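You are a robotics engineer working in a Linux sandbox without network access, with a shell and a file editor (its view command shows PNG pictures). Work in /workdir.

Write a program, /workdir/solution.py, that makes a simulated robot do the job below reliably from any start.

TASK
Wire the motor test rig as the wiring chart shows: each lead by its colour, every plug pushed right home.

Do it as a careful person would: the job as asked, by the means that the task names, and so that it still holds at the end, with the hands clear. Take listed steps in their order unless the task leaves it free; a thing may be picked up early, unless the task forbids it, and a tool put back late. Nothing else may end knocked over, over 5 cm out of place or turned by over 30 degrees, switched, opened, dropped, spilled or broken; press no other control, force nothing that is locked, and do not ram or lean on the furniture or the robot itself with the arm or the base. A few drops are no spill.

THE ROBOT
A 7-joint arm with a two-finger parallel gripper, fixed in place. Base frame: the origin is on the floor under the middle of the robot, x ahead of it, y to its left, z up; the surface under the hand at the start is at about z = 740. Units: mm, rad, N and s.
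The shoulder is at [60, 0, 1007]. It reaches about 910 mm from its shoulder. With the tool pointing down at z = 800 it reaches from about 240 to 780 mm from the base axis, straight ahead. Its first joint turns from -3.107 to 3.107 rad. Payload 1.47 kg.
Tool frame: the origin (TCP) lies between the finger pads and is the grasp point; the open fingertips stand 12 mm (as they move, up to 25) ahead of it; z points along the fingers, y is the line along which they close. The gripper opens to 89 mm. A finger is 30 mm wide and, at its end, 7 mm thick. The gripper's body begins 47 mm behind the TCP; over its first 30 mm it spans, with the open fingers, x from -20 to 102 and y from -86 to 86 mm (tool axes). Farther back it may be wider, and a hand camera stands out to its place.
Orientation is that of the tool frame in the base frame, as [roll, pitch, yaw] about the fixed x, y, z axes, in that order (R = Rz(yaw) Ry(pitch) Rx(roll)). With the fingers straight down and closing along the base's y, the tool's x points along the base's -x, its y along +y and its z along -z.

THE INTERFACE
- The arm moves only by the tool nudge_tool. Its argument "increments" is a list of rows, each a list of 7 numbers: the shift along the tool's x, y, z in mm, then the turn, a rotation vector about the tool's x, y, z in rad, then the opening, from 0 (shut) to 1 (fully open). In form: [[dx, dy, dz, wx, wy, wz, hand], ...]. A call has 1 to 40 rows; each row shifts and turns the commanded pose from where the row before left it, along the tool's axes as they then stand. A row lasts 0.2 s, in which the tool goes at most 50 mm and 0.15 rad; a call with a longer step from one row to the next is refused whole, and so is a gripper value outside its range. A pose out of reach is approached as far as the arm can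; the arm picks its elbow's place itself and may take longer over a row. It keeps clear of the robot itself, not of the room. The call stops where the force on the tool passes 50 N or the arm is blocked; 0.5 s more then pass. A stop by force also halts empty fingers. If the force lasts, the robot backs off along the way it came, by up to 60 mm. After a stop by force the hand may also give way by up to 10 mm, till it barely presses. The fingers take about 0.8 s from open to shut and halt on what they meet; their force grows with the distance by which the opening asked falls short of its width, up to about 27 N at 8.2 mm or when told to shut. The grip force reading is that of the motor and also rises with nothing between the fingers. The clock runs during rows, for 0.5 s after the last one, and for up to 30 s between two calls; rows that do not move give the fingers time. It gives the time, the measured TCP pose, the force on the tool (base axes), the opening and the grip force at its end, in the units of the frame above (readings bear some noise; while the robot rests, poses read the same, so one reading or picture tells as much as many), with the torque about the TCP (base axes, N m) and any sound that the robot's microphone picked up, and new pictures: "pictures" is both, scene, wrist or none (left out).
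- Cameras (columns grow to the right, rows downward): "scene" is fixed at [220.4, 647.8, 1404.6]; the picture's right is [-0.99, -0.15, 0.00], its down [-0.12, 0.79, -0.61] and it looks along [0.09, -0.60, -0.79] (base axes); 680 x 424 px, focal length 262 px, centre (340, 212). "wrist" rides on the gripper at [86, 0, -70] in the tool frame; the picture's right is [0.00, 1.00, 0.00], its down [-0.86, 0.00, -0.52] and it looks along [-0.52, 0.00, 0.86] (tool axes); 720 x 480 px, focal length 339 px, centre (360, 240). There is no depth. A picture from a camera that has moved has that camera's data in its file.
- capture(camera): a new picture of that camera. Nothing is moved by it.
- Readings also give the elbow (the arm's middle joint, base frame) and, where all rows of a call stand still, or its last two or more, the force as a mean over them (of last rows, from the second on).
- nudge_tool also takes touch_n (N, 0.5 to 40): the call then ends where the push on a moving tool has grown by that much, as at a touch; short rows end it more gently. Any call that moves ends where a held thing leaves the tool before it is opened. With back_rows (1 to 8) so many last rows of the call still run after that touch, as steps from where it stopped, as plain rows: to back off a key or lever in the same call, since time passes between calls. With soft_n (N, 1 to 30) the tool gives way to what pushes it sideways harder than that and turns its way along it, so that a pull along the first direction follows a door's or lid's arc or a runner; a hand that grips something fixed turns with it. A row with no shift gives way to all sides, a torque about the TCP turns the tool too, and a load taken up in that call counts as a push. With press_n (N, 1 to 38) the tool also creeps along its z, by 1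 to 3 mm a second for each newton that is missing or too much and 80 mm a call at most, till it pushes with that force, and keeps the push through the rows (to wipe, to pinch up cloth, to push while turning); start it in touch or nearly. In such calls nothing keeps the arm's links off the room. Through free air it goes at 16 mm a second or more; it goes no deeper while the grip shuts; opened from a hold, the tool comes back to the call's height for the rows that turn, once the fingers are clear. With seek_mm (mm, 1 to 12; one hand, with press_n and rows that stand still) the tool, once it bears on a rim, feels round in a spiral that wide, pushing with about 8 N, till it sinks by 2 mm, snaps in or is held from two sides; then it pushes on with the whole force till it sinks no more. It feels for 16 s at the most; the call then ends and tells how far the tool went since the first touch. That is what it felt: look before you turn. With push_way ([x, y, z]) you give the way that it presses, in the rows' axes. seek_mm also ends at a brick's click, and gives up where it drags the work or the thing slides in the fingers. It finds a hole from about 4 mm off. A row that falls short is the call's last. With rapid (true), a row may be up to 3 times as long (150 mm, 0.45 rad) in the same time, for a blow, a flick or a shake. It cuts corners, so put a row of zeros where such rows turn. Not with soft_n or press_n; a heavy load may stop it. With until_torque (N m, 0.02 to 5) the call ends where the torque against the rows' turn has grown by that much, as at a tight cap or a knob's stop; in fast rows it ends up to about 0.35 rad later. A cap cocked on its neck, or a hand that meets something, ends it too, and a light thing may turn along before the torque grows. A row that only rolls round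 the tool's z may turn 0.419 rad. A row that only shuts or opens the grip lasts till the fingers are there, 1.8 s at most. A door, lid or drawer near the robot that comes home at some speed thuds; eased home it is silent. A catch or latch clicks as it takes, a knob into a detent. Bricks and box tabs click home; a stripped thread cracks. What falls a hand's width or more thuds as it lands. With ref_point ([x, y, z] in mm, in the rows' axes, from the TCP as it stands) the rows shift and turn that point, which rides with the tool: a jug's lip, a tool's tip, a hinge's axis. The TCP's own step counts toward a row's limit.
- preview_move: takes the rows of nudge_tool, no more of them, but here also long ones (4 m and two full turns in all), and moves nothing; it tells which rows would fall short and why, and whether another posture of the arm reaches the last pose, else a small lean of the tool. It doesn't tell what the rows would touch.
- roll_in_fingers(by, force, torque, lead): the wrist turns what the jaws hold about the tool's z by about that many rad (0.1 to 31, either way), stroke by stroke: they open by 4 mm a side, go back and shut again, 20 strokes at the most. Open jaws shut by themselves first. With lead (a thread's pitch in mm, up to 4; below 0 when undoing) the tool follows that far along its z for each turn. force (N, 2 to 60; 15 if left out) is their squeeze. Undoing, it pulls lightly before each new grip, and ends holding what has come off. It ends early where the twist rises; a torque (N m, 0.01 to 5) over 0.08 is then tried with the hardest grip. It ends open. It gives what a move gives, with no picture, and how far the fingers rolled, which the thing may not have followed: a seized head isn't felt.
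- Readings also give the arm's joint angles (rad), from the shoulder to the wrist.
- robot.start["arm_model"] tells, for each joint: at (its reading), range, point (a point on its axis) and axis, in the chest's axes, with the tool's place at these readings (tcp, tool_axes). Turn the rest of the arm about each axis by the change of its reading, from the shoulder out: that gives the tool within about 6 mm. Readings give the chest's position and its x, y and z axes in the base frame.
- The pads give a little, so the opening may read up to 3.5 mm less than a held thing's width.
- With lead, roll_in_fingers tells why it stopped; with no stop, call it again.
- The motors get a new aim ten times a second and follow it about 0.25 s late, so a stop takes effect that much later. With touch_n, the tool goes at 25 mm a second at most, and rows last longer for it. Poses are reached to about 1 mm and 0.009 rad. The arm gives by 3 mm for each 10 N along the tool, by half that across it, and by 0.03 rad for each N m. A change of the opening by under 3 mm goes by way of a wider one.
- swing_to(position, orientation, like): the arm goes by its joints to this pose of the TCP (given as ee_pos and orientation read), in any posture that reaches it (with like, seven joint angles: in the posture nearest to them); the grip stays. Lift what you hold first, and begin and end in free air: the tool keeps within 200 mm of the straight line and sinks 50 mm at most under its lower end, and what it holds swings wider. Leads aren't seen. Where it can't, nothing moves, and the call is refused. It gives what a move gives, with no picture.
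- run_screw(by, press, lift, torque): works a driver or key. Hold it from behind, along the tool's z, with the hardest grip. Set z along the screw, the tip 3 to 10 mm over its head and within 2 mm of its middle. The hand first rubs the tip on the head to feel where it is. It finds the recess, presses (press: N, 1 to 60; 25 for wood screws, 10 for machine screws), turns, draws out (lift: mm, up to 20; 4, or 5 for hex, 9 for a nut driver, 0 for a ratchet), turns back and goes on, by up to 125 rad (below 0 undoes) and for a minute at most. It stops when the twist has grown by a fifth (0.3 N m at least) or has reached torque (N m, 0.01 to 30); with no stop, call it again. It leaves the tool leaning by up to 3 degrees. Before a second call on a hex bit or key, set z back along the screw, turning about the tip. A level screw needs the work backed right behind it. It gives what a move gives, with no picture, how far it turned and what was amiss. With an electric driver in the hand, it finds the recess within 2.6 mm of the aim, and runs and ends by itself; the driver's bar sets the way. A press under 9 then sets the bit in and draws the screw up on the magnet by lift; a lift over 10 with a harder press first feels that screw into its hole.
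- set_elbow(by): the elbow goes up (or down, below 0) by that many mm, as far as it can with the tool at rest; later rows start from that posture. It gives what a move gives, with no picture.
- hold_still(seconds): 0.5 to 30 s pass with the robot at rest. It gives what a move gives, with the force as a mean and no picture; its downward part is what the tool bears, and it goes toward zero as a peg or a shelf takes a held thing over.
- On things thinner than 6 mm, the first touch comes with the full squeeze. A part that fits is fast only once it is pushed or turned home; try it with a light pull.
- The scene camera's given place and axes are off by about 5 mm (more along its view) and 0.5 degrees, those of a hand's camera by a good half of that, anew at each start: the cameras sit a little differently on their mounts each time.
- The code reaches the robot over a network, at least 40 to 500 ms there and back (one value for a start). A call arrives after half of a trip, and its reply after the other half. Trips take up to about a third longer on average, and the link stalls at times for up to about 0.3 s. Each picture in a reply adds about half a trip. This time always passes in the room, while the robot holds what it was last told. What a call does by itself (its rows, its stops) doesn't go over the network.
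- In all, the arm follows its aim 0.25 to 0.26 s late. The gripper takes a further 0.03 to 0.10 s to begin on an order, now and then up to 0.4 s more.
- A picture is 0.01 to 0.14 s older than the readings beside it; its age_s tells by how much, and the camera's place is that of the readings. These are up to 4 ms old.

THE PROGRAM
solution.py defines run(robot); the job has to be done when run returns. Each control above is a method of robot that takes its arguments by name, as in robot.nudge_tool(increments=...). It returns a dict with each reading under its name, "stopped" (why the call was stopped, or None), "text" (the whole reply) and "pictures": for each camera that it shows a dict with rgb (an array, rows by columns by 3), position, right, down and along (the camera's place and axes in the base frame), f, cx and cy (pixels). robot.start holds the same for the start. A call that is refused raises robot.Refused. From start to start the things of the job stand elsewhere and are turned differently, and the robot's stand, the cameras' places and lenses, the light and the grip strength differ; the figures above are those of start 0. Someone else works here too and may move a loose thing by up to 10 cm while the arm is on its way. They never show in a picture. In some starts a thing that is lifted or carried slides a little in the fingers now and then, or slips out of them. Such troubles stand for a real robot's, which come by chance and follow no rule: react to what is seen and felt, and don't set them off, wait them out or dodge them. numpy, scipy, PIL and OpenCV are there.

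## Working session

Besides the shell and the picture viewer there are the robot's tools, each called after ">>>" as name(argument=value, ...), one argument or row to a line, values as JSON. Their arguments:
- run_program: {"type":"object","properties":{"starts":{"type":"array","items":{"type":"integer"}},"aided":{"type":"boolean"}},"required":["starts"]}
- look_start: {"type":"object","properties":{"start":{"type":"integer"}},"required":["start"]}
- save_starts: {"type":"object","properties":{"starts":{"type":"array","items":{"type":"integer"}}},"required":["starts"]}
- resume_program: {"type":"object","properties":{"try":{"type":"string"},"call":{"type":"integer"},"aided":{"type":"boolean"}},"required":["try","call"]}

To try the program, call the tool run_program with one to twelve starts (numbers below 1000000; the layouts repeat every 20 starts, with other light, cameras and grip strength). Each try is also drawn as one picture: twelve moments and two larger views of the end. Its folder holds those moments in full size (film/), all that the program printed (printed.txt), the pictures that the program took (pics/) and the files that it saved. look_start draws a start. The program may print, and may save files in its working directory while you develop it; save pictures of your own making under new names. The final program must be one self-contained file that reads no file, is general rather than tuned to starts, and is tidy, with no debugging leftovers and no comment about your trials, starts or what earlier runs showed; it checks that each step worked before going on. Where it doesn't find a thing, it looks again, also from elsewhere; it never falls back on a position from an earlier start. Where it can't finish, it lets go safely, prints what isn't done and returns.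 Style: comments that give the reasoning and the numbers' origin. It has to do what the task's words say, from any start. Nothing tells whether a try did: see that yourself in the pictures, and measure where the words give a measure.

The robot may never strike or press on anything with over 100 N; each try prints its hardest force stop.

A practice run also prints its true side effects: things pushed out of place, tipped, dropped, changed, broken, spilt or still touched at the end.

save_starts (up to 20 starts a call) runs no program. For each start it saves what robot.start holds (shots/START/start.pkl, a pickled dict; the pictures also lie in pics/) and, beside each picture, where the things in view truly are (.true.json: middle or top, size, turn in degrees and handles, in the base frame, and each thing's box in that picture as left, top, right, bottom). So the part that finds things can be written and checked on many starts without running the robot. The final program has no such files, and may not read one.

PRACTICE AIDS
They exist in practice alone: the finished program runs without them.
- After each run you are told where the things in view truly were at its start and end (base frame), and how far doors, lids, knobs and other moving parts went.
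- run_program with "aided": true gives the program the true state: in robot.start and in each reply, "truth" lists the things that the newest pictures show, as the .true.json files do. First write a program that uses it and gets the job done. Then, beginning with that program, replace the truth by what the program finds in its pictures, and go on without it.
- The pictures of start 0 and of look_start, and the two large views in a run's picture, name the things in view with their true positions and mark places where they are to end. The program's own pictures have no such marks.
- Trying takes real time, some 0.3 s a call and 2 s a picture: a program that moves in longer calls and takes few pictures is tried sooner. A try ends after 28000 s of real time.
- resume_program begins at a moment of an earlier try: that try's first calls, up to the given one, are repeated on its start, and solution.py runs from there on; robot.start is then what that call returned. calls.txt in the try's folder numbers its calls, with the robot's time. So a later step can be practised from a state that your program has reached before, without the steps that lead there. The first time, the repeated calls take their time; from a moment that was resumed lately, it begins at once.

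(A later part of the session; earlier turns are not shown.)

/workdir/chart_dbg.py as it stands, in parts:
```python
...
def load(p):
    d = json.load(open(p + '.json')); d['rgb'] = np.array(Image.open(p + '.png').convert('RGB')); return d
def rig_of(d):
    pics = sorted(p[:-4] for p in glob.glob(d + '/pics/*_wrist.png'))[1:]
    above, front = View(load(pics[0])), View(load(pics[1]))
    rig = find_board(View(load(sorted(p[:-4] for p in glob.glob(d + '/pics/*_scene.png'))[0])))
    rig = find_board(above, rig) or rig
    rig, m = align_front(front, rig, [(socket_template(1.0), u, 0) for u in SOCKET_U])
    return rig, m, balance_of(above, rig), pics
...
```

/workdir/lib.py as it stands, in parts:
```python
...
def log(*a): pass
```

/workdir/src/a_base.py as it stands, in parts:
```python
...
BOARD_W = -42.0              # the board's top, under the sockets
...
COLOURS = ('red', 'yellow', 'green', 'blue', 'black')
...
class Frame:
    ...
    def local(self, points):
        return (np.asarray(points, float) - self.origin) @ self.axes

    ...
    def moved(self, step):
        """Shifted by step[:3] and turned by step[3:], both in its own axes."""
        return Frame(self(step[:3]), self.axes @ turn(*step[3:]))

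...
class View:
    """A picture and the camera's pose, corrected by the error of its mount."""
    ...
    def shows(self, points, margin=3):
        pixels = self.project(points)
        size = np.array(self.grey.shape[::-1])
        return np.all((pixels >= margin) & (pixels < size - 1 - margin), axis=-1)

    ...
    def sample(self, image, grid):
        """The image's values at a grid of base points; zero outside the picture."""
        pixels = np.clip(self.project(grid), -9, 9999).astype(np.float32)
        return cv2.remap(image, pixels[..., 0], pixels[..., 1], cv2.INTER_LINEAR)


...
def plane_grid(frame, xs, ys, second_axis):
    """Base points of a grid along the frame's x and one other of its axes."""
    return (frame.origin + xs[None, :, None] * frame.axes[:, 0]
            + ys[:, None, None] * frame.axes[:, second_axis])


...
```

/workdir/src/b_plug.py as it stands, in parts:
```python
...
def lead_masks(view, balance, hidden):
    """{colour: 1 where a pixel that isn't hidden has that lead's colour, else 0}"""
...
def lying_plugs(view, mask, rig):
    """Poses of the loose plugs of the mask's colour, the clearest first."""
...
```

>>> run_program(
  starts=[4618,7358,6179,6138,8210,7059,8125,8016,7098,7218,6038,8209],
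  aided=false,
)

```text
start 4618: the program ran to its end; ended at 722 s after 268 calls; force stops 0; side effects: none; picture: runs/033_start4618/film.png
truly, at the start (base frame, mm): red test lead middle [220.0, 425.0, 755.0]; red test plug middle [266.0, 516.0, 758.0], turned -45.0 degrees; red test plug middle [311.0, 471.0, 758.0], turned -45.0 degrees; yellow test lead middle [125.0, 521.0, 755.0]; yellow test plug middle [170.0, 612.0, 758.0], turned -45.0 degrees; yellow test plug middle [216.0, 566.0, 758.0], turned -45.0 degrees; green test lead middle [411.0, 234.0, 755.0]; green test plug middle [457.0, 325.0, 758.0], turned -45.0 degrees; green test plug middle [502.0, 280.0, 758.0], turned -45.0 degrees; blue test lead middle [507.0, 139.0, 755.0]; blue test plug middle [552.0, 230.0, 758.0], turned -45.0 degrees; blue test plug middle [597.0, 185.0, 758.0], turned -45.0 degrees; black test lead middle [315.0, 330.0, 755.0]; black test plug middle [361.0, 421.0, 758.0], turned -45.0 degrees; black test plug middle [407.0, 375.0, 758.0], turned -45.0 degrees; wiring chart middle [543.0, 558.0, 887.0], turned -45.0 degrees
truly, at the end (base frame, mm): red test lead middle [279.0, 458.0, 773.0]; red test plug middle [330.0, 538.0, 794.0], turned -45.0 degrees; red test plug middle [358.0, 510.0, 794.0], turned -45.0 degrees; yellow test lead middle [301.0, 451.0, 787.0]; yellow test plug middle [413.0, 455.0, 794.0], turned -45.0 degrees; yellow test plug middle [303.0, 565.0, 794.0], turned -45.0 degrees; green test lead middle [416.0, 320.0, 774.0]; green test plug middle [440.0, 428.0, 794.0], turned -45.0 degrees; green test plug middle [524.0, 344.0, 794.0], turned -45.0 degrees; blue test lead middle [462.0, 292.0, 778.0]; blue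 test plug middle [550.0, 317.0, 794.0], turned -45.0 degrees; blue test plug middle [495.0, 372.0, 794.0], turned -45.0 degrees; black test lead middle [361.0, 376.0, 773.0]; black test plug middle [385.0, 483.0, 794.0], turned -45.0 degrees; black test plug middle [468.0, 399.0, 794.0], turned -45.0 degrees; motor test rig middle [382.0, 396.0, 801.0], turned -45.0 degrees
All ten plugs are home.

start 7358: the program ran to its end; ended at 737 s after 267 calls; force stops 0; side effects: none; picture: runs/033_start7358/film.png
truly, at the start (base frame, mm): red test lead middle [220.0, 425.0, 755.0]; red test plug middle [266.0, 516.0, 758.0], turned -45.0 degrees; red test plug middle [311.0, 471.0, 758.0], turned -45.0 degrees; yellow test lead middle [125.0, 521.0, 755.0]; yellow test plug middle [170.0, 612.0, 758.0], turned -45.0 degrees; yellow test plug middle [216.0, 566.0, 758.0], turned -45.0 degrees; green test lead middle [411.0, 234.0, 755.0]; green test plug middle [457.0, 325.0, 758.0], turned -45.0 degrees; green test plug middle [502.0, 280.0, 758.0], turned -45.0 degrees; blue test lead middle [507.0, 139.0, 755.0]; blue test plug middle [552.0, 230.0, 758.0], turned -45.0 degrees; blue test plug middle [597.0, 185.0, 758.0], turned -45.0 degrees; black test lead middle [315.0, 330.0, 755.0]; black test plug middle [361.0, 421.0, 758.0], turned -45.0 degrees; black test plug middle [407.0, 375.0, 758.0], turned -45.0 degrees
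truly, at the end (base frame, mm): red test lead middle [278.0, 458.0, 773.0]; red test plug middle [330.0, 538.0, 794.0], turned -45.0 degrees; red test plug middle [358.0, 510.0, 794.0], turned -45.0 degrees; yellow test lead middle [301.0, 451.0, 787.0]; yellow test plug middle [413.0, 455.0, 794.0], turned -45.0 degrees; yellow test plug middle [303.0, 565.0, 794.0], turned -45.0 degrees; green test lead middle [416.0, 320.0, 774.0]; green test plug middle [440.0, 428.0, 794.0], turned -45.0 degrees; green test plug middle [524.0, 344.0, 794.0], turned -45.0 degrees; blue test lead middle [461.0, 293.0, 778.0]; blue test plug middle [550.0, 317.0, 794.0], turned -45.0 degrees; blue test plug middle [495.0, 373.0, 794.0], turned -45.0 degrees; black test lead middle [361.0, 376.0, 773.0]; black test plug middle [385.0, 483.0, 794.0], turned -45.0 degrees; black test plug middle [468.0, 399.0, 794.0], turned -45.0 degrees; motor test rig middle [382.0, 397.0, 801.0], turned -45.0 degrees
All ten plugs are home.

start 6179: the program ran to its end; ended at 658 s after 256 calls; force stops 0; side effects: none; picture: runs/033_start6179/film.png
truly, at the start (base frame, mm): red test lead middle [220.0, 425.0, 755.0]; red test plug middle [266.0, 516.0, 758.0], turned -45.0 degrees; red test plug middle [311.0, 471.0, 758.0], turned -45.0 degrees; yellow test lead middle [125.0, 521.0, 755.0]; yellow test plug middle [170.0, 612.0, 758.0], turned -45.0 degrees; yellow test plug middle [216.0, 566.0, 758.0], turned -45.0 degrees; green test lead middle [411.0, 234.0, 755.0]; green test plug middle [457.0, 325.0, 758.0], turned -45.0 degrees; green test plug middle [502.0, 280.0, 758.0], turned -45.0 degrees; blue test lead middle [507.0, 139.0, 755.0];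 blue test plug middle [552.0, 230.0, 758.0], turned -45.0 degrees; blue test plug middle [597.0, 185.0, 758.0], turned -45.0 degrees; black test lead middle [315.0, 330.0, 755.0]; black test plug middle [361.0, 421.0, 758.0], turned -45.0 degrees; black test plug middle [407.0, 375.0, 758.0], turned -45.0 degrees
truly, at the end (base frame, mm): red test lead middle [279.0, 458.0, 773.0]; red test plug middle [330.0, 538.0, 794.0], turned -45.0 degrees; red test plug middle [358.0, 510.0, 794.0], turned -45.0 degrees; yellow test lead middle [301.0, 451.0, 788.0]; yellow test plug middle [413.0, 454.0, 794.0], turned -45.0 degrees; yellow test plug middle [303.0, 565.0, 794.0], turned -45.0 degrees; green test lead middle [416.0, 320.0, 775.0]; green test plug middle [440.0, 427.0, 794.0], turned -45.0 degrees; green test plug middle [524.0, 344.0, 794.0], turned -45.0 degrees; blue test lead middle [461.0, 292.0, 778.0]; blue test plug middle [550.0, 317.0, 794.0], turned -45.0 degrees; blue test plug middle [495.0, 372.0, 794.0], turned -45.0 degrees; black test lead middle [361.0, 375.0, 773.0]; black test plug middle [385.0, 483.0, 794.0], turned -45.0 degrees; black test plug middle [468.0, 399.0, 794.0], turned -45.0 degrees; motor test rig middle [382.0, 396.0, 801.0], turned -45.0 degrees
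All ten plugs are home.

start 6138: the program ran to its end; ended at 680 s after 257 calls; force stops 0; side effects: none; picture: runs/033_start6138/film.png
truly, at the start (base frame, mm): red test lead middle [220.0, 425.0, 755.0]; red test plug middle [266.0, 516.0, 758.0], turned -45.0 degrees; red test plug middle [311.0, 471.0, 758.0], turned -45.0 degrees; yellow test lead middle [125.0, 521.0, 755.0]; yellow test plug middle [170.0, 612.0, 758.0], turned -45.0 degrees; yellow test plug middle [216.0, 566.0, 758.0], turned -45.0 degrees; green test lead middle [411.0, 234.0, 755.0]; green test plug middle [457.0, 325.0, 758.0], turned -45.0 degrees; green test plug middle [502.0, 280.0, 758.0], turned -45.0 degrees; blue test lead middle [507.0, 139.0, 755.0]; blue test plug middle [552.0, 230.0, 758.0], turned -45.0 degrees; blue test plug middle [597.0, 185.0, 758.0], turned -45.0 degrees; black test lead middle [315.0, 330.0, 755.0]; black test plug middle [361.0, 421.0, 758.0], turned -45.0 degrees; black test plug middle [407.0, 375.0, 758.0], turned -45.0 degrees
truly, at the end (base frame, mm): red test lead middle [279.0, 458.0, 773.0]; red test plug middle [330.0, 538.0, 794.0], turned -45.0 degrees; red test plug middle [358.0, 510.0, 794.0], turned -45.0 degrees; yellow test lead middle [301.0, 451.0, 787.0]; yellow test plug middle [413.0, 454.0, 794.0], turned -45.0 degrees; yellow test plug middle [303.0, 565.0, 794.0], turned -45.0 degrees; green test lead middle [416.0, 320.0, 775.0]; green test plug middle [440.0, 428.0, 794.0], turned -45.0 degrees; green test plug middle [524.0, 344.0, 794.0], turned -45.0 degrees; blue test lead middle [461.0, 292.0, 778.0]; blue test plug middle [550.0, 317.0, 794.0], turned -45.0 degrees;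 blue test plug middle [495.0, 372.0, 794.0], turned -45.0 degrees; black test lead middle [361.0, 375.0, 773.0]; black test plug middle [385.0, 483.0, 794.0], turned -45.0 degrees; black test plug middle [468.0, 399.0, 794.0], turned -45.0 degrees; motor test rig middle [382.0, 396.0, 801.0], turned -45.0 degrees
All ten plugs are home.

start 8210: the program ran to its end; ended at 764 s after 269 calls; force stops 0; side effects: none; picture: runs/033_start8210/film.png
truly, at the start (base frame, mm): red test lead middle [352.0, 160.0, 755.0]; red test plug middle [449.0, 193.0, 758.0], turned -90.0 degrees; red test plug middle [449.0, 129.0, 758.0], turned -90.0 degrees; yellow test lead middle [352.0, 296.0, 755.0]; yellow test plug middle [448.0, 328.0, 758.0], turned -90.0 degrees; yellow test plug middle [449.0, 264.0, 758.0], turned -90.0 degrees; green test lead middle [353.0, -109.0, 755.0]; green test plug middle [450.0, -77.0, 758.0], turned -90.0 degrees; green test plug middle [450.0, -141.0, 758.0], turned -90.0 degrees; blue test lead middle [354.0, -245.0, 755.0]; blue test plug middle [451.0, -212.0, 758.0], turned -90.0 degrees; blue test plug middle [451.0, -276.0, 758.0], turned -90.0 degrees; black test lead middle [353.0, 26.0, 755.0]; black test plug middle [450.0, 58.0, 758.0], turned -90.0 degrees; black test plug middle [450.0, -6.0, 758.0], turned -90.0 degrees; light switch rocker middle [734.0, 250.0, 1193.0], turned to 7.0 degrees (shut -7.0, open 7.0)
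truly, at the end (base frame, mm): red test lead middle [417.0, 142.0, 773.0]; red test plug middle [510.0, 163.0, 794.0], turned -90.0 degrees; red test plug middle [510.0, 123.0, 794.0], turned -90.0 degrees; yellow test lead middle [429.0, 122.0, 787.0]; yellow test plug middle [510.0, 45.0, 794.0], turned -90.0 degrees; yellow test plug middle [510.0, 201.0, 794.0], turned -89.0 degrees; green test lead middle [418.0, -52.0, 774.0]; green test plug middle [511.0, 7.0, 794.0], turned -90.0 degrees; green test plug middle [511.0, -111.0, 794.0], turned -90.0 degrees; blue test lead middle [430.0, -104.0, 778.0]; blue test plug middle [511.0, -149.0, 794.0], turned -90.0 degrees; blue test plug middle [511.0, -71.0, 794.0], turned -90.0 degrees; black test lead middle [418.0, 26.0, 773.0]; black test plug middle [510.0, 85.0, 794.0], turned -90.0 degrees; black test plug middle [511.0, -33.0, 794.0], turned -90.0 degrees; motor test rig middle [447.0, 26.0, 801.0], turned -90.0 degrees
truly, parts that move: light switch rocker turns from -7 (shut) to 7 (open) degrees: 7 at the start, 7 to 7 on the way, 7 at the end
All ten plugs are home.

start 7059: the program ran to its end; ended at 1399 s after 445 calls; force stops 0; side effects: none; picture: runs/033_start7059/film.png
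truly, at the start (base frame, mm): red test lead middle [220.0, 425.0, 755.0]; red test plug middle [266.0, 516.0, 758.0], turned -45.0 degrees; red test plug middle [311.0, 471.0, 758.0], turned -45.0 degrees; yellow test lead middle [125.0, 521.0, 755.0]; yellow test plug middle [216.0, 566.0, 758.0], turned -45.0 degrees; green test lead middle [411.0, 234.0, 755.0]; green test plug middle [457.0, 325.0, 758.0], turned -45.0 degrees; green test plug middle [502.0, 280.0, 758.0], turned -45.0 degrees; blue test lead middle [507.0, 139.0, 755.0]; blue test plug middle [552.0, 230.0, 758.0], turned -45.0 degrees; blue test plug middle [597.0, 185.0, 758.0], turned -45.0 degrees; black test lead middle [315.0, 330.0, 755.0]; black test plug middle [361.0, 421.0, 758.0], turned -45.0 degrees; black test plug middle [407.0, 375.0, 758.0], turned -45.0 degrees; motor test rig middle [382.0, 396.0, 801.0], turned -45.0 degrees
truly, at the end (base frame, mm): red test lead middle [277.0, 458.0, 776.0]; red test plug middle [330.0, 538.0, 794.0], turned -45.0 degrees; red test plug middle [358.0, 510.0, 794.0], turned -45.0 degrees; yellow test lead middle [307.0, 459.0, 777.0]; yellow test plug middle [413.0, 454.0, 794.0], turned -45.0 degrees; yellow test plug middle [303.0, 565.0, 794.0], turned -45.0 degrees; green test lead middle [416.0, 320.0, 776.0]; green test plug middle [440.0, 428.0, 794.0], turned -45.0 degrees; green test plug middle [524.0, 344.0, 794.0], turned -45.0 degrees; blue test lead middle [462.0, 291.0, 779.0]; blue test plug middle [550.0, 317.0, 794.0], turned -45.0 degrees; blue test plug middle [495.0, 372.0, 794.0], turned -45.0 degrees; black test lead middle [362.0, 373.0, 777.0]; black test plug middle [385.0, 483.0, 794.0], turned -45.0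 degrees; black test plug middle [468.0, 399.0, 794.0], turned -45.0 degrees; motor test rig middle [382.0, 397.0, 801.0], turned -45.0 degrees
The black plug was not taken: a cable is in the way of the fingers.
The red plug was not taken: a cable is in the way of the fingers.
The red plug was not taken: a cable is in the way of the fingers.
The red plug was not taken: a cable is in the way of the fingers.
The red plug was not taken: a cable is in the way of the fingers.
All ten plugs are home.

start 8125: the program ran to its end; ended at 680 s after 265 calls; force stops 0; side effects: none; picture: runs/033_start8125/film.png
truly, at the start (base frame, mm): red test lead middle [255.0, 452.0, 755.0]; red test plug middle [302.0, 542.0, 758.0], turned -46.0 degrees; red test plug middle [347.0, 496.0, 758.0], turned -46.0 degrees; yellow test lead middle [161.0, 549.0, 755.0]; yellow test plug middle [208.0, 639.0, 758.0], turned -46.0 degrees; yellow test plug middle [252.0, 593.0, 758.0], turned -46.0 degrees; green test lead middle [444.0, 258.0, 755.0]; green test plug middle [491.0, 349.0, 758.0], turned -46.0 degrees; green test plug middle [535.0, 303.0, 758.0], turned -46.0 degrees; blue test lead middle [538.0, 162.0, 755.0]; blue test plug middle [585.0, 252.0, 758.0], turned -46.0 degrees; blue test plug middle [629.0, 206.0, 758.0], turned -46.0 degrees; black test lead middle [349.0, 355.0, 755.0]; black test plug middle [396.0, 446.0, 758.0], turned -46.0 degrees; black test plug middle [441.0, 400.0, 758.0], turned -46.0 degrees
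truly, at the end (base frame, mm): red test lead middle [314.0, 484.0, 773.0]; red test plug middle [366.0, 563.0, 794.0], turned -46.0 degrees; red test plug middle [394.0, 534.0, 794.0], turned -46.0 degrees; yellow test lead middle [338.0, 477.0, 786.0]; yellow test plug middle [449.0, 479.0, 794.0], turned -46.0 degrees; yellow test plug middle [340.0, 590.0, 794.0], turned -45.0 degrees; green test lead middle [450.0, 344.0, 774.0]; green test plug middle [475.0, 451.0, 794.0], turned -46.0 degrees; green test plug middle [558.0, 367.0, 794.0], turned -46.0 degrees; blue test lead middle [495.0, 315.0, 778.0]; blue test plug middle [584.0, 340.0, 794.0], turned -46.0 degrees; blue test plug middle [530.0, 396.0, 794.0], turned -46.0 degrees; black test lead middle [396.0, 400.0, 773.0]; black test plug middle [421.0, 507.0, 794.0], turned -46.0 degrees; black test plug middle [503.0, 423.0, 794.0], turned -46.0 degrees; motor test rig middle [417.0, 421.0, 801.0], turned -46.0 degrees
All ten plugs are home.

start 8016: the program ran to its end; ended at 703 s after 267 calls; force stops 0; side effects: none; picture: runs/033_start8016/film.png
truly, at the start (base frame, mm): red test lead middle [340.0, 439.0, 755.0]; red test plug middle [386.0, 531.0, 758.0], turned -45.0 degrees; red test plug middle [431.0, 485.0, 758.0], turned -45.0 degrees; yellow test lead middle [245.0, 535.0, 755.0]; yellow test plug middle [290.0, 626.0, 758.0], turned -45.0 degrees; yellow test plug middle [336.0, 581.0, 758.0], turned -45.0 degrees; green test lead middle [531.0, 249.0, 755.0]; green test plug middle [577.0, 340.0, 758.0], turned -45.0 degrees; green test plug middle [622.0, 295.0, 758.0], turned -45.0 degrees; blue test lead middle [627.0, 153.0, 755.0];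 blue test plug middle [672.0, 244.0, 758.0], turned -45.0 degrees; blue test plug middle [718.0, 199.0, 758.0], turned -45.0 degrees; black test lead middle [436.0, 344.0, 755.0]; black test plug middle [481.0, 435.0, 758.0], turned -45.0 degrees; black test plug middle [527.0, 390.0, 758.0], turned -45.0 degrees; motor test rig middle [502.0, 410.0, 801.0], turned -45.0 degrees
truly, at the end (base frame, mm): red test lead middle [399.0, 472.0, 773.0]; red test plug middle [450.0, 552.0, 794.0], turned -45.0 degrees; red test plug middle [478.0, 524.0, 794.0], turned -45.0 degrees; yellow test lead middle [421.0, 466.0, 787.0]; yellow test plug middle [533.0, 469.0, 794.0], turned -45.0 degrees; yellow test plug middle [423.0, 579.0, 794.0], turned -45.0 degrees; green test lead middle [536.0, 335.0, 774.0]; green test plug middle [560.0, 442.0, 794.0], turned -45.0 degrees; green test plug middle [644.0, 359.0, 794.0], turned -45.0 degrees; blue test lead middle [581.0, 308.0, 777.0]; blue test plug middle [671.0, 332.0, 794.0], turned -45.0 degrees; blue test plug middle [615.0, 387.0, 794.0], turned -45.0 degrees; black test lead middle [481.0, 390.0, 773.0]; black test plug middle [505.0, 497.0, 794.0], turned -45.0 degrees; black test plug middle [589.0, 414.0, 794.0], turned -45.0 degrees; motor test rig middle [502.0, 411.0, 801.0], turned -45.0 degrees
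All ten plugs are home.

start 7098: the program ran to its end; ended at 690 s after 253 calls; force stops 0; side effects: none; picture: runs/033_start7098/film.png
truly, at the start (base frame, mm): red test lead middle [220.0, 425.0, 755.0]; red test plug middle [266.0, 516.0, 758.0], turned -45.0 degrees; red test plug middle [311.0, 471.0, 758.0], turned -45.0 degrees; yellow test lead middle [125.0, 521.0, 755.0]; yellow test plug middle [170.0, 612.0, 758.0], turned -45.0 degrees; yellow test plug middle [216.0, 566.0, 758.0], turned -45.0 degrees; green test lead middle [411.0, 234.0, 755.0]; green test plug middle [457.0, 325.0, 758.0], turned -45.0 degrees; green test plug middle [502.0, 280.0, 758.0], turned -45.0 degrees; blue test lead middle [507.0, 139.0, 755.0]; blue test plug middle [552.0, 230.0, 758.0], turned -45.0 degrees; blue test plug middle [597.0, 185.0, 758.0], turned -45.0 degrees; black test lead middle [315.0, 330.0, 755.0]; black test plug middle [361.0, 421.0, 758.0], turned -45.0 degrees; black test plug middle [407.0, 375.0, 758.0], turned -45.0 degrees; motor test rig middle [382.0, 396.0, 801.0], turned -45.0 degrees
truly, at the end (base frame, mm): red test lead middle [279.0, 458.0, 773.0]; red test plug middle [330.0, 538.0, 794.0], turned -45.0 degrees; red test plug middle [358.0, 510.0, 794.0], turned -45.0 degrees; yellow test lead middle [301.0, 451.0, 787.0]; yellow test plug middle [413.0, 455.0, 794.0], turned -45.0 degrees; yellow test plug middle [303.0, 565.0, 794.0], turned -45.0 degrees; green test lead middle [416.0, 320.0, 775.0]; green test plug middle [440.0, 428.0, 794.0], turned -45.0 degrees; green test plug middle [524.0, 344.0, 794.0], turned -45.0 degrees; blue test lead middle [461.0, 292.0, 778.0];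 blue test plug middle [550.0, 317.0, 794.0], turned -45.0 degrees; blue test plug middle [495.0, 372.0, 794.0], turned -45.0 degrees; black test lead middle [361.0, 375.0, 773.0]; black test plug middle [385.0, 483.0, 794.0], turned -45.0 degrees; black test plug middle [468.0, 399.0, 794.0], turned -45.0 degrees; motor test rig middle [382.0, 396.0, 801.0], turned -45.0 degrees
All ten plugs are home.

start 7218: the program ran to its end; ended at 699 s after 264 calls; force stops 0; side effects: none; picture: runs/033_start7218/film.png
truly, at the start (base frame, mm): red test lead middle [220.0, 425.0, 755.0]; red test plug middle [266.0, 516.0, 758.0], turned -45.0 degrees; red test plug middle [311.0, 471.0, 758.0], turned -45.0 degrees; yellow test lead middle [125.0, 521.0, 755.0]; yellow test plug middle [216.0, 566.0, 758.0], turned -45.0 degrees; green test lead middle [411.0, 234.0, 755.0]; green test plug middle [457.0, 325.0, 758.0], turned -45.0 degrees; green test plug middle [502.0, 280.0, 758.0], turned -45.0 degrees; blue test lead middle [507.0, 139.0, 755.0]; blue test plug middle [552.0, 230.0, 758.0], turned -45.0 degrees; blue test plug middle [597.0, 185.0, 758.0], turned -45.0 degrees; black test lead middle [315.0, 330.0, 755.0]; black test plug middle [361.0, 421.0, 758.0], turned -45.0 degrees; black test plug middle [407.0, 375.0, 758.0], turned -45.0 degrees; motor test rig middle [382.0, 396.0, 801.0], turned -45.0 degrees; wiring chart middle [543.0, 558.0, 887.0], turned -45.0 degrees
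truly, at the end (base frame, mm): red test lead middle [279.0, 457.0, 773.0]; red test plug middle [330.0, 538.0, 794.0], turned -45.0 degrees; red test plug middle [358.0, 510.0, 794.0], turned -45.0 degrees; yellow test lead middle [301.0, 451.0, 787.0]; yellow test plug middle [413.0, 455.0, 794.0], turned -45.0 degrees; yellow test plug middle [303.0, 565.0, 794.0], turned -45.0 degrees; green test lead middle [416.0, 320.0, 775.0]; green test plug middle [440.0, 428.0, 794.0], turned -45.0 degrees; green test plug middle [524.0, 344.0, 794.0], turned -45.0 degrees; blue test lead middle [462.0, 292.0, 778.0]; blue test plug middle [550.0, 317.0, 794.0], turned -45.0 degrees; blue test plug middle [495.0, 372.0, 794.0], turned -45.0 degrees; black test lead middle [361.0, 376.0, 773.0]; black test plug middle [385.0, 483.0, 794.0], turned -45.0 degrees; black test plug middle [468.0, 399.0, 794.0], turned -45.0 degrees; motor test rig middle [382.0, 396.0, 801.0], turned -45.0 degrees
truly, parts that move: light switch rocker turns from -7 (shut) to 7 (open) degrees: 7 at the start, 7 to 7 on the way, 7 at the end
All ten plugs are home.

start 6038: the program ran to its end; ended at 756 s after 261 calls; force stops 0; side effects: none; picture: runs/033_start6038/film.png
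truly, at the start (base frame, mm): red test lead middle [220.0, 425.0, 755.0]; red test plug middle [266.0, 516.0, 758.0], turned -45.0 degrees; red test plug middle [311.0, 471.0, 758.0], turned -45.0 degrees; yellow test lead middle [125.0, 521.0, 755.0]; yellow test plug middle [170.0, 612.0, 758.0], turned -45.0 degrees; yellow test plug middle [216.0, 566.0, 758.0], turned -45.0 degrees; green test lead middle [411.0, 234.0, 755.0]; green test plug middle [457.0, 325.0, 758.0], turned -45.0 degrees; green test plug middle [502.0, 280.0, 758.0], turned -45.0 degrees; blue test lead middle [507.0, 139.0, 755.0]; blue test plug middle [552.0, 230.0, 758.0], turned -45.0 degrees; blue test plug middle [597.0, 185.0, 758.0], turned -45.0 degrees; black test lead middle [315.0, 330.0, 755.0]; black test plug middle [361.0, 421.0, 758.0], turned -45.0 degrees; black test plug middle [407.0, 375.0, 758.0], turned -45.0 degrees
truly, at the end (base frame, mm): red test lead middle [279.0, 458.0, 773.0]; red test plug middle [330.0, 538.0, 794.0], turned -45.0 degrees; red test plug middle [358.0, 510.0, 794.0], turned -45.0 degrees; yellow test lead middle [301.0, 451.0, 787.0]; yellow test plug middle [413.0, 454.0, 794.0], turned -45.0 degrees; yellow test plug middle [303.0, 565.0, 794.0], turned -45.0 degrees; green test lead middle [416.0, 320.0, 774.0]; green test plug middle [440.0, 428.0, 794.0], turned -45.0 degrees; green test plug middle [524.0, 344.0, 794.0], turned -45.0 degrees; blue test lead middle [462.0, 292.0, 778.0]; blue test plug middle [550.0, 317.0, 794.0], turned -45.0 degrees; blue test plug middle [495.0, 372.0, 794.0], turned -45.0 degrees; black test lead middle [361.0, 375.0, 773.0]; black test plug middle [385.0, 483.0, 794.0], turned -45.0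 degrees; black test plug middle [468.0, 399.0, 794.0], turned -45.0 degrees; motor test rig middle [382.0, 397.0, 801.0], turned -45.0 degrees
truly, parts that move: light switch rocker turns from -7 (shut) to 7 (open) degrees: 7 at the start, 7 to 7 on the way, 7 at the end
All ten plugs are home.

start 8209: the program ran to its end; ended at 706 s after 254 calls; force stops 0; side effects: none; picture: runs/033_start8209/film.png
truly, at the start (base frame, mm): red test lead middle [389.0, 389.0, 755.0]; red test plug middle [434.0, 480.0, 758.0], turned -44.0 degrees; red test plug middle [479.0, 435.0, 758.0], turned -44.0 degrees; yellow test lead middle [293.0, 483.0, 755.0]; yellow test plug middle [337.0, 575.0, 758.0], turned -44.0 degrees; yellow test plug middle [383.0, 530.0, 758.0], turned -44.0 degrees; green test lead middle [582.0, 200.0, 755.0]; green test plug middle [627.0, 291.0, 758.0], turned -44.0 degrees; green test plug middle [672.0, 246.0, 758.0], turned -44.0 degrees; blue test lead middle [679.0, 105.0, 755.0]; blue test plug middle [723.0, 197.0, 758.0], turned -44.0 degrees; blue test plug middle [769.0, 152.0, 758.0], turned -44.0 degrees; black test lead middle [485.0, 294.0, 755.0]; black test plug middle [530.0, 386.0, 758.0], turned -44.0 degrees; black test plug middle [576.0, 341.0, 758.0], turned -44.0 degrees
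truly, at the end (base frame, mm): red test lead middle [447.0, 422.0, 773.0]; red test plug middle [498.0, 502.0, 794.0], turned -44.0 degrees; red test plug middle [526.0, 474.0, 794.0], turned -44.0 degrees; yellow test lead middle [470.0, 415.0, 787.0]; yellow test plug middle [582.0, 420.0, 794.0], turned -44.0 degrees; yellow test plug middle [471.0, 529.0, 794.0], turned -44.0 degrees; green test lead middle [586.0, 285.0, 774.0]; green test plug middle [609.0, 393.0, 794.0], turned -44.0 degrees; green test plug middle [693.0, 311.0, 794.0], turned -45.0 degrees; blue test lead middle [633.0, 256.0, 778.0]; blue test plug middle [720.0, 284.0, 794.0], turned -45.0 degrees; blue test plug middle [665.0, 339.0, 794.0], turned -44.0 degrees; black test lead middle [531.0, 340.0, 773.0]; black test plug middle [553.0, 448.0, 794.0], turned -44.0 degrees; black test plug middle [638.0, 365.0, 794.0], turned -45.0 degrees; motor test rig middle [551.0, 362.0, 801.0], turned -44.0 degrees
All ten plugs are home.
```

```bash
cd /workdir && cat > mk.py <<'EOF'
from chart_dbg import *
def overlay(v,m):
    im=(v.rgb*0.5).astype(np.uint8)
    for c,col in zip(COLOURS,[(255,0,0),(255,255,0),(0,255,0),(0,80,255),(255,0,255)]): im[m[c]>0]=col
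    return im
if __name__=='__main__':
    d=sys.argv[1]; rig,m,bal,pics=rig_of(d); print(bal)
    low=[p for p in pics[8:] if rig.local(load(p)['position'])[2]<125]
    sel=[low[int(i)] for i in sys.argv[2:]]
    W=Image.new('RGB',(1440,480*len(sel)))
    for i,p in enumerate(sel):
        v=View(load(p)); print(p,rig.local(v.camera.origin)); m=lead_masks(v,bal,np.zeros(v.grey.shape,bool))
        W.paste(Image.fromarray(v.rgb.astype(np.uint8)),(0,480*i)); W.paste(Image.fromarray(overlay(v,m)),(720,480*i))
    W.resize((1080,360*len(sel))).save('/tmp/c.png')
EOF
python3 mk.py runs/033_start7059 0 1 3 4
```

```text
[0.92 0.97 1.  ]
runs/033_start7059/pics/105_wrist [-235.8  -166.42  108.9 ]
runs/033_start7059/pics/132_wrist [-265.36 -157.51  112.5 ]
runs/033_start7059/pics/180_wrist [ -15.26 -163.8   111.8 ]
runs/033_start7059/pics/209_wrist [   2.63 -210.26  112.6 ]
```

View /tmp/c.png

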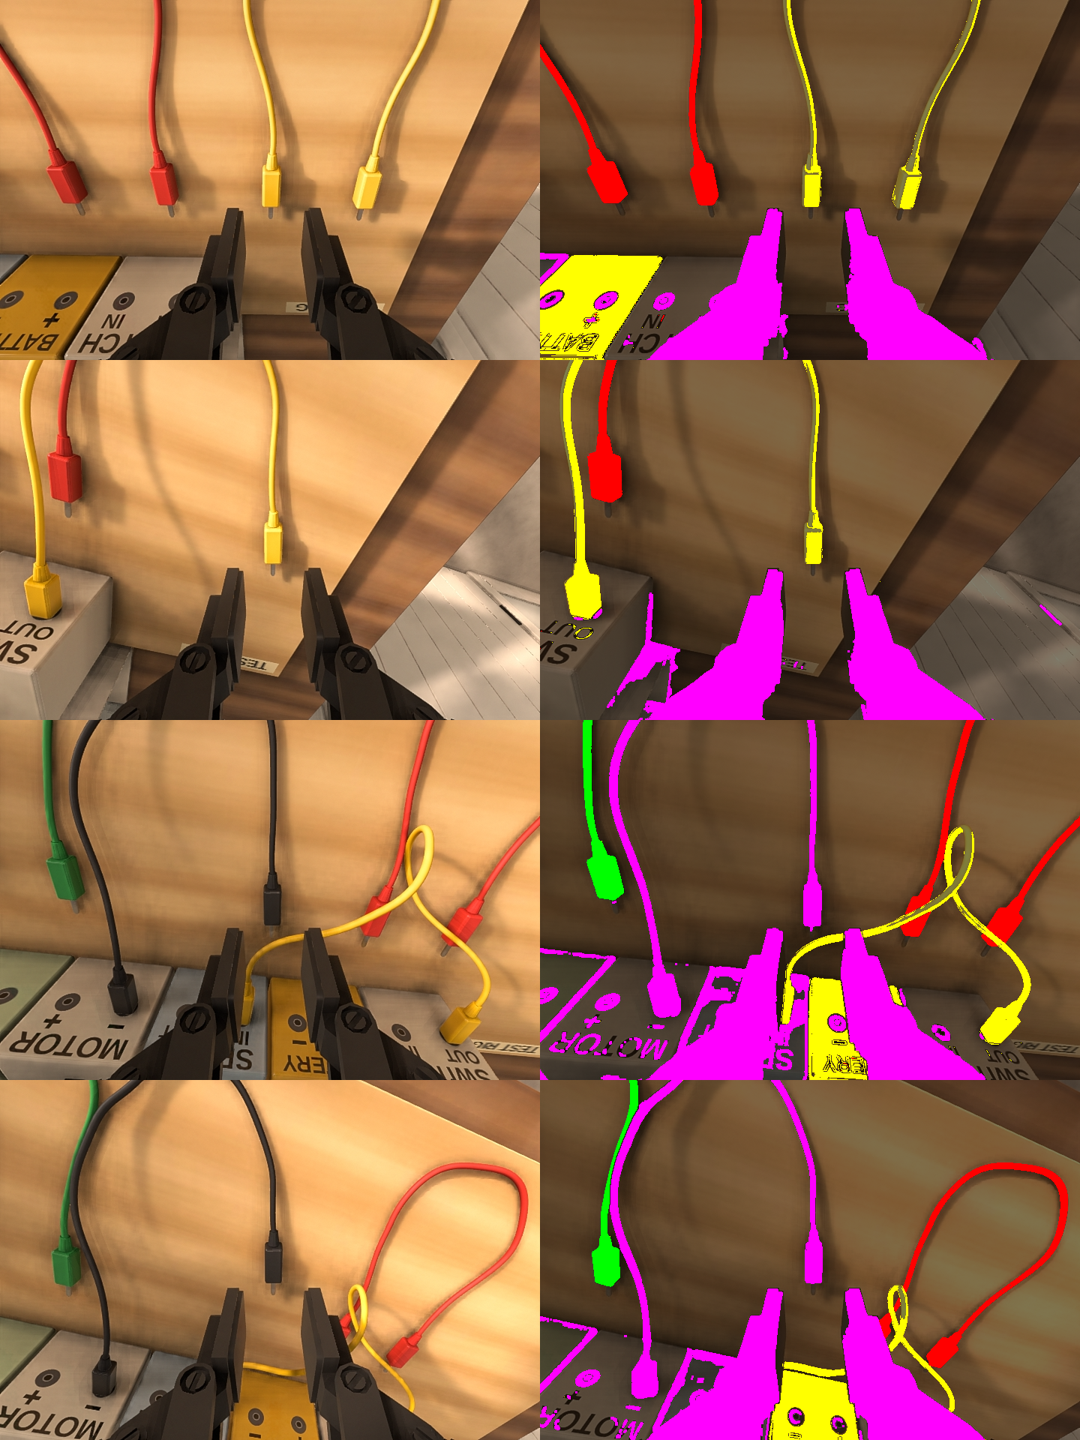

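```bash
cd /workdir && cat > mk2.py <<'EOF'
from mk import *
d=sys.argv[1]; rig,m,bal,pics=rig_of(d)
sel=[p for p in pics[8:20] if 150<rig.local(load(p)['position'])[2]<230][:11]
T=[]
for p in sel:
    v=View(load(p)); m=lead_masks(v,bal,np.zeros(v.grey.shape,bool))
    P=lying_plugs(v,m['yellow'],rig)
    print(p,rig.local(v.camera.origin).round(),[rig.local(q.origin).round().tolist() for q in P])
    if rig.local(v.camera.origin)[0]<-100: T.append((v,m))
W=Image.new('RGB',(1440,960))
for i,(v,m) in enumerate(T[:2]):
    W.paste(Image.fromarray(v.rgb.astype(np.uint8)),(0,480*i)); W.paste(Image.fromarray(overlay(v,m)),(720,480*i))
W.resize((1080,720)).save('/tmp/c.png')
EOF
python3 mk2.py runs/033_start7059
```

```text
runs/033_start7059/pics/030_wrist [  -0. -185.  202.] []
runs/033_start7059/pics/034_wrist [  -0. -185.  202.] []
runs/033_start7059/pics/036_wrist [-130. -186.  202.] [[-239.0, -74.0, -36.0]]
runs/033_start7059/pics/039_wrist [ 129. -186.  203.] []
runs/033_start7059/pics/044_wrist [-260. -185.  202.] [[-238.0, -74.0, -36.0], [-306.0, -75.0, -36.0]]
runs/033_start7059/pics/048_wrist [ 260. -186.  202.] []
runs/033_start7059/pics/051_wrist [  -0. -275.  203.] []
runs/033_start7059/pics/054_wrist [-130. -274.  203.] [[-239.0, -74.0, -36.0]]
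runs/033_start7059/pics/057_wrist [ 130. -276.  202.] []
runs/033_start7059/pics/062_wrist [-262. -275.  202.] [[-239.0, -74.0, -36.0]]
runs/033_start7059/pics/066_wrist [ 262. -276.  203.] []
```

View /tmp/c.png

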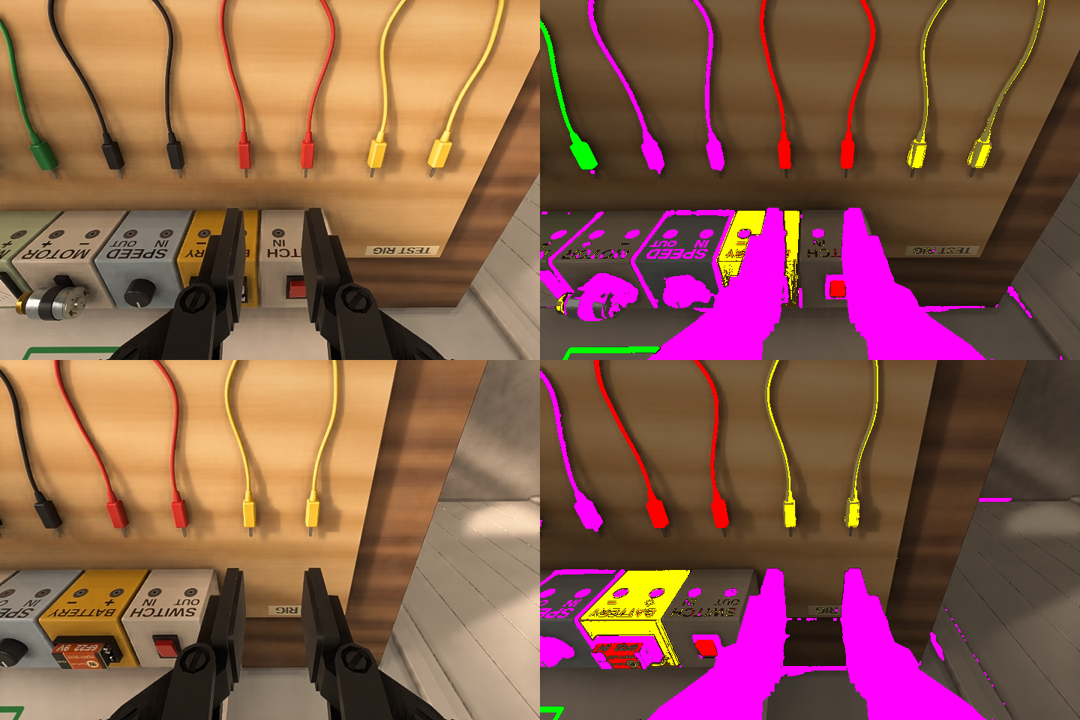

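```bash
cd /workdir && cat > ys.py <<'EOF'
from chart_dbg import *
import pickle
from multiprocessing import Pool
def one(d):
    rig,m,bal,pics=rig_of(d)
    out={c:[] for c in COLOURS+('board',)}; V=[]
    for p in pics[7:12]:
        v=View(load(p)); l=rig.local(v.camera.origin)
        if not(190<l[2]<215 and l[1]>-200): continue
        V.append(p)
        for c,u0 in zip(('yellow','red','black','green','blue'),(-270,-135,0,135,270)):
            for u in (u0-32,u0+32):
                g=plane_grid(rig.moved([u,-75,BOARD_W+9,0,0,0]),np.arange(-2.,2.1,1),np.arange(-8.,8.1,1),1)
                if v.shows(g).all() and abs(u-l[0])<190: out[c].append(v.sample(v.rgb,g).reshape(-1,3))
            for u in (u0,u0-67):
                g=plane_grid(rig.moved([u,-75,BOARD_W,0,0,0]),np.arange(-10.,10.1,2),np.arange(-20.,40.1,2),1)
                if v.shows(g).all() and abs(u-l[0])<190: out['board'].append(v.sample(v.rgb,g).reshape(-1,3))
    return d,(rig.origin,rig.axes,bal,V,{c:np.vstack(x) if x else np.zeros((0,3)) for c,x in out.items()})
if __name__=='__main__':
    D=sorted(glob.glob('runs/033_*')+glob.glob('runs/026_*')+glob.glob('runs/019_*')); D.remove('runs/026_start4618')
    with Pool(2) as P: R=dict(P.map(one,D))
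    pickle.dump(R,open('ys.pkl','wb'))
EOF
python3 ys.py && python3 - <<'EOF'
import pickle,numpy as np
R=pickle.load(open('ys.pkl','rb'))
for c in ('yellow','board','black','red'):
    raw=np.vstack([r[4][c] for r in R.values()]); b=np.vstack([r[4][c]*r[2] for r in R.values()])
    L=np.log(b+8); warm=L[:,0]-L[:,1]; sunny=L[:,1]-L[:,2]
    print(c,len(raw))
    if c=='black':
        print(np.percentile(b.max(1),[50,95,99,99.9]),np.percentile(b[:,0]-b[:,2],[50,95,99,99.9]),[(d[5:],int(np.percentile((r[4][c]*r[2]).max(1),90))) for d,r in R.items() if np.percentile((r[4][c]*r[2]).max(1),90)>70]);continue
    if c=='red':
        print(np.percentile(warm,[0.1,1,5,50])); continue
    for lo in range(60,250,15):
        k=(raw[:,1]>=lo)&(raw[:,1]<lo+15)
        if k.sum()>30: print('  G',lo,k.sum(),'sunny',np.percentile(sunny[k],[0.5,5,50,95,99.8]).round(2),'warm',np.percentile(warm[k],[1,50,99]).round(2))
EOF
```

```text
yellow 5950
  G 90 57 sunny [1.81 1.85 2.19 2.63 2.67] warm [0.33 0.36 0.38]
  G 105 41 sunny [1.5  1.53 1.9  2.55 2.68] warm [0.29 0.31 0.34]
  G 120 187 sunny [1.55 1.63 1.7  2.29 2.54] warm [0.25 0.27 0.33]
  G 135 1386 sunny [1.41 1.52 1.67 1.84 2.45] warm [0.26 0.27 0.3 ]
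  G 150 1592 sunny [1.27 1.5  1.62 1.78 1.98] warm [0.25 0.27 0.29]
  G 165 1419 sunny [1.32 1.44 1.6  1.73 1.86] warm [0.24 0.27 0.29]
  G 180 705 sunny [1.17 1.24 1.57 1.74 1.8 ] warm [0.19 0.26 0.28]
  G 195 384 sunny [1.03 1.1  1.31 1.56 1.61] warm [0.15 0.21 0.28]
  G 210 98 sunny [0.74 0.77 0.98 1.11 1.14] warm [0.07 0.13 0.15]
  G 225 53 sunny [0.58 0.58 0.73 0.88 0.9 ] warm [0.01 0.06 0.09]
board 277915
  G 60 91 sunny [0.41 0.43 0.47 0.51 0.52] warm [0.26 0.3  0.33]
  G 75 3790 sunny [0.37 0.41 0.46 0.49 0.51] warm [0.24 0.29 0.33]
  G 90 25639 sunny [0.38 0.4  0.45 0.49 0.52] warm [0.24 0.28 0.33]
  G 105 67385 sunny [0.38 0.4  0.45 0.48 0.51] warm [0.23 0.27 0.32]
  G 120 81556 sunny [0.38 0.4  0.43 0.48 0.51] warm [0.21 0.26 0.31]
  G 135 57232 sunny [0.38 0.4  0.43 0.47 0.51] warm [0.21 0.25 0.3 ]
  G 150 27259 sunny [0.37 0.39 0.42 0.47 0.5 ] warm [0.21 0.25 0.29]
  G 165 10177 sunny [0.36 0.38 0.41 0.47 0.49] warm [0.2  0.24 0.29]
  G 180 3364 sunny [0.36 0.38 0.41 0.47 0.49] warm [0.21 0.24 0.27]
  G 195 1182 sunny [0.33 0.36 0.38 0.45 0.47] warm [0.17 0.21 0.25]
  G 210 221 sunny [0.35 0.36 0.37 0.39 0.41] warm [0.14 0.17 0.2 ]
black 27710
[44.12119293 52.69153118 60.05607826 77.93553384] [ 7.77215004 10.81581459 13.05859505 16.41379881] []
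red 21760
[0.86374598 1.06634598 1.11429043 1.17799747]
```

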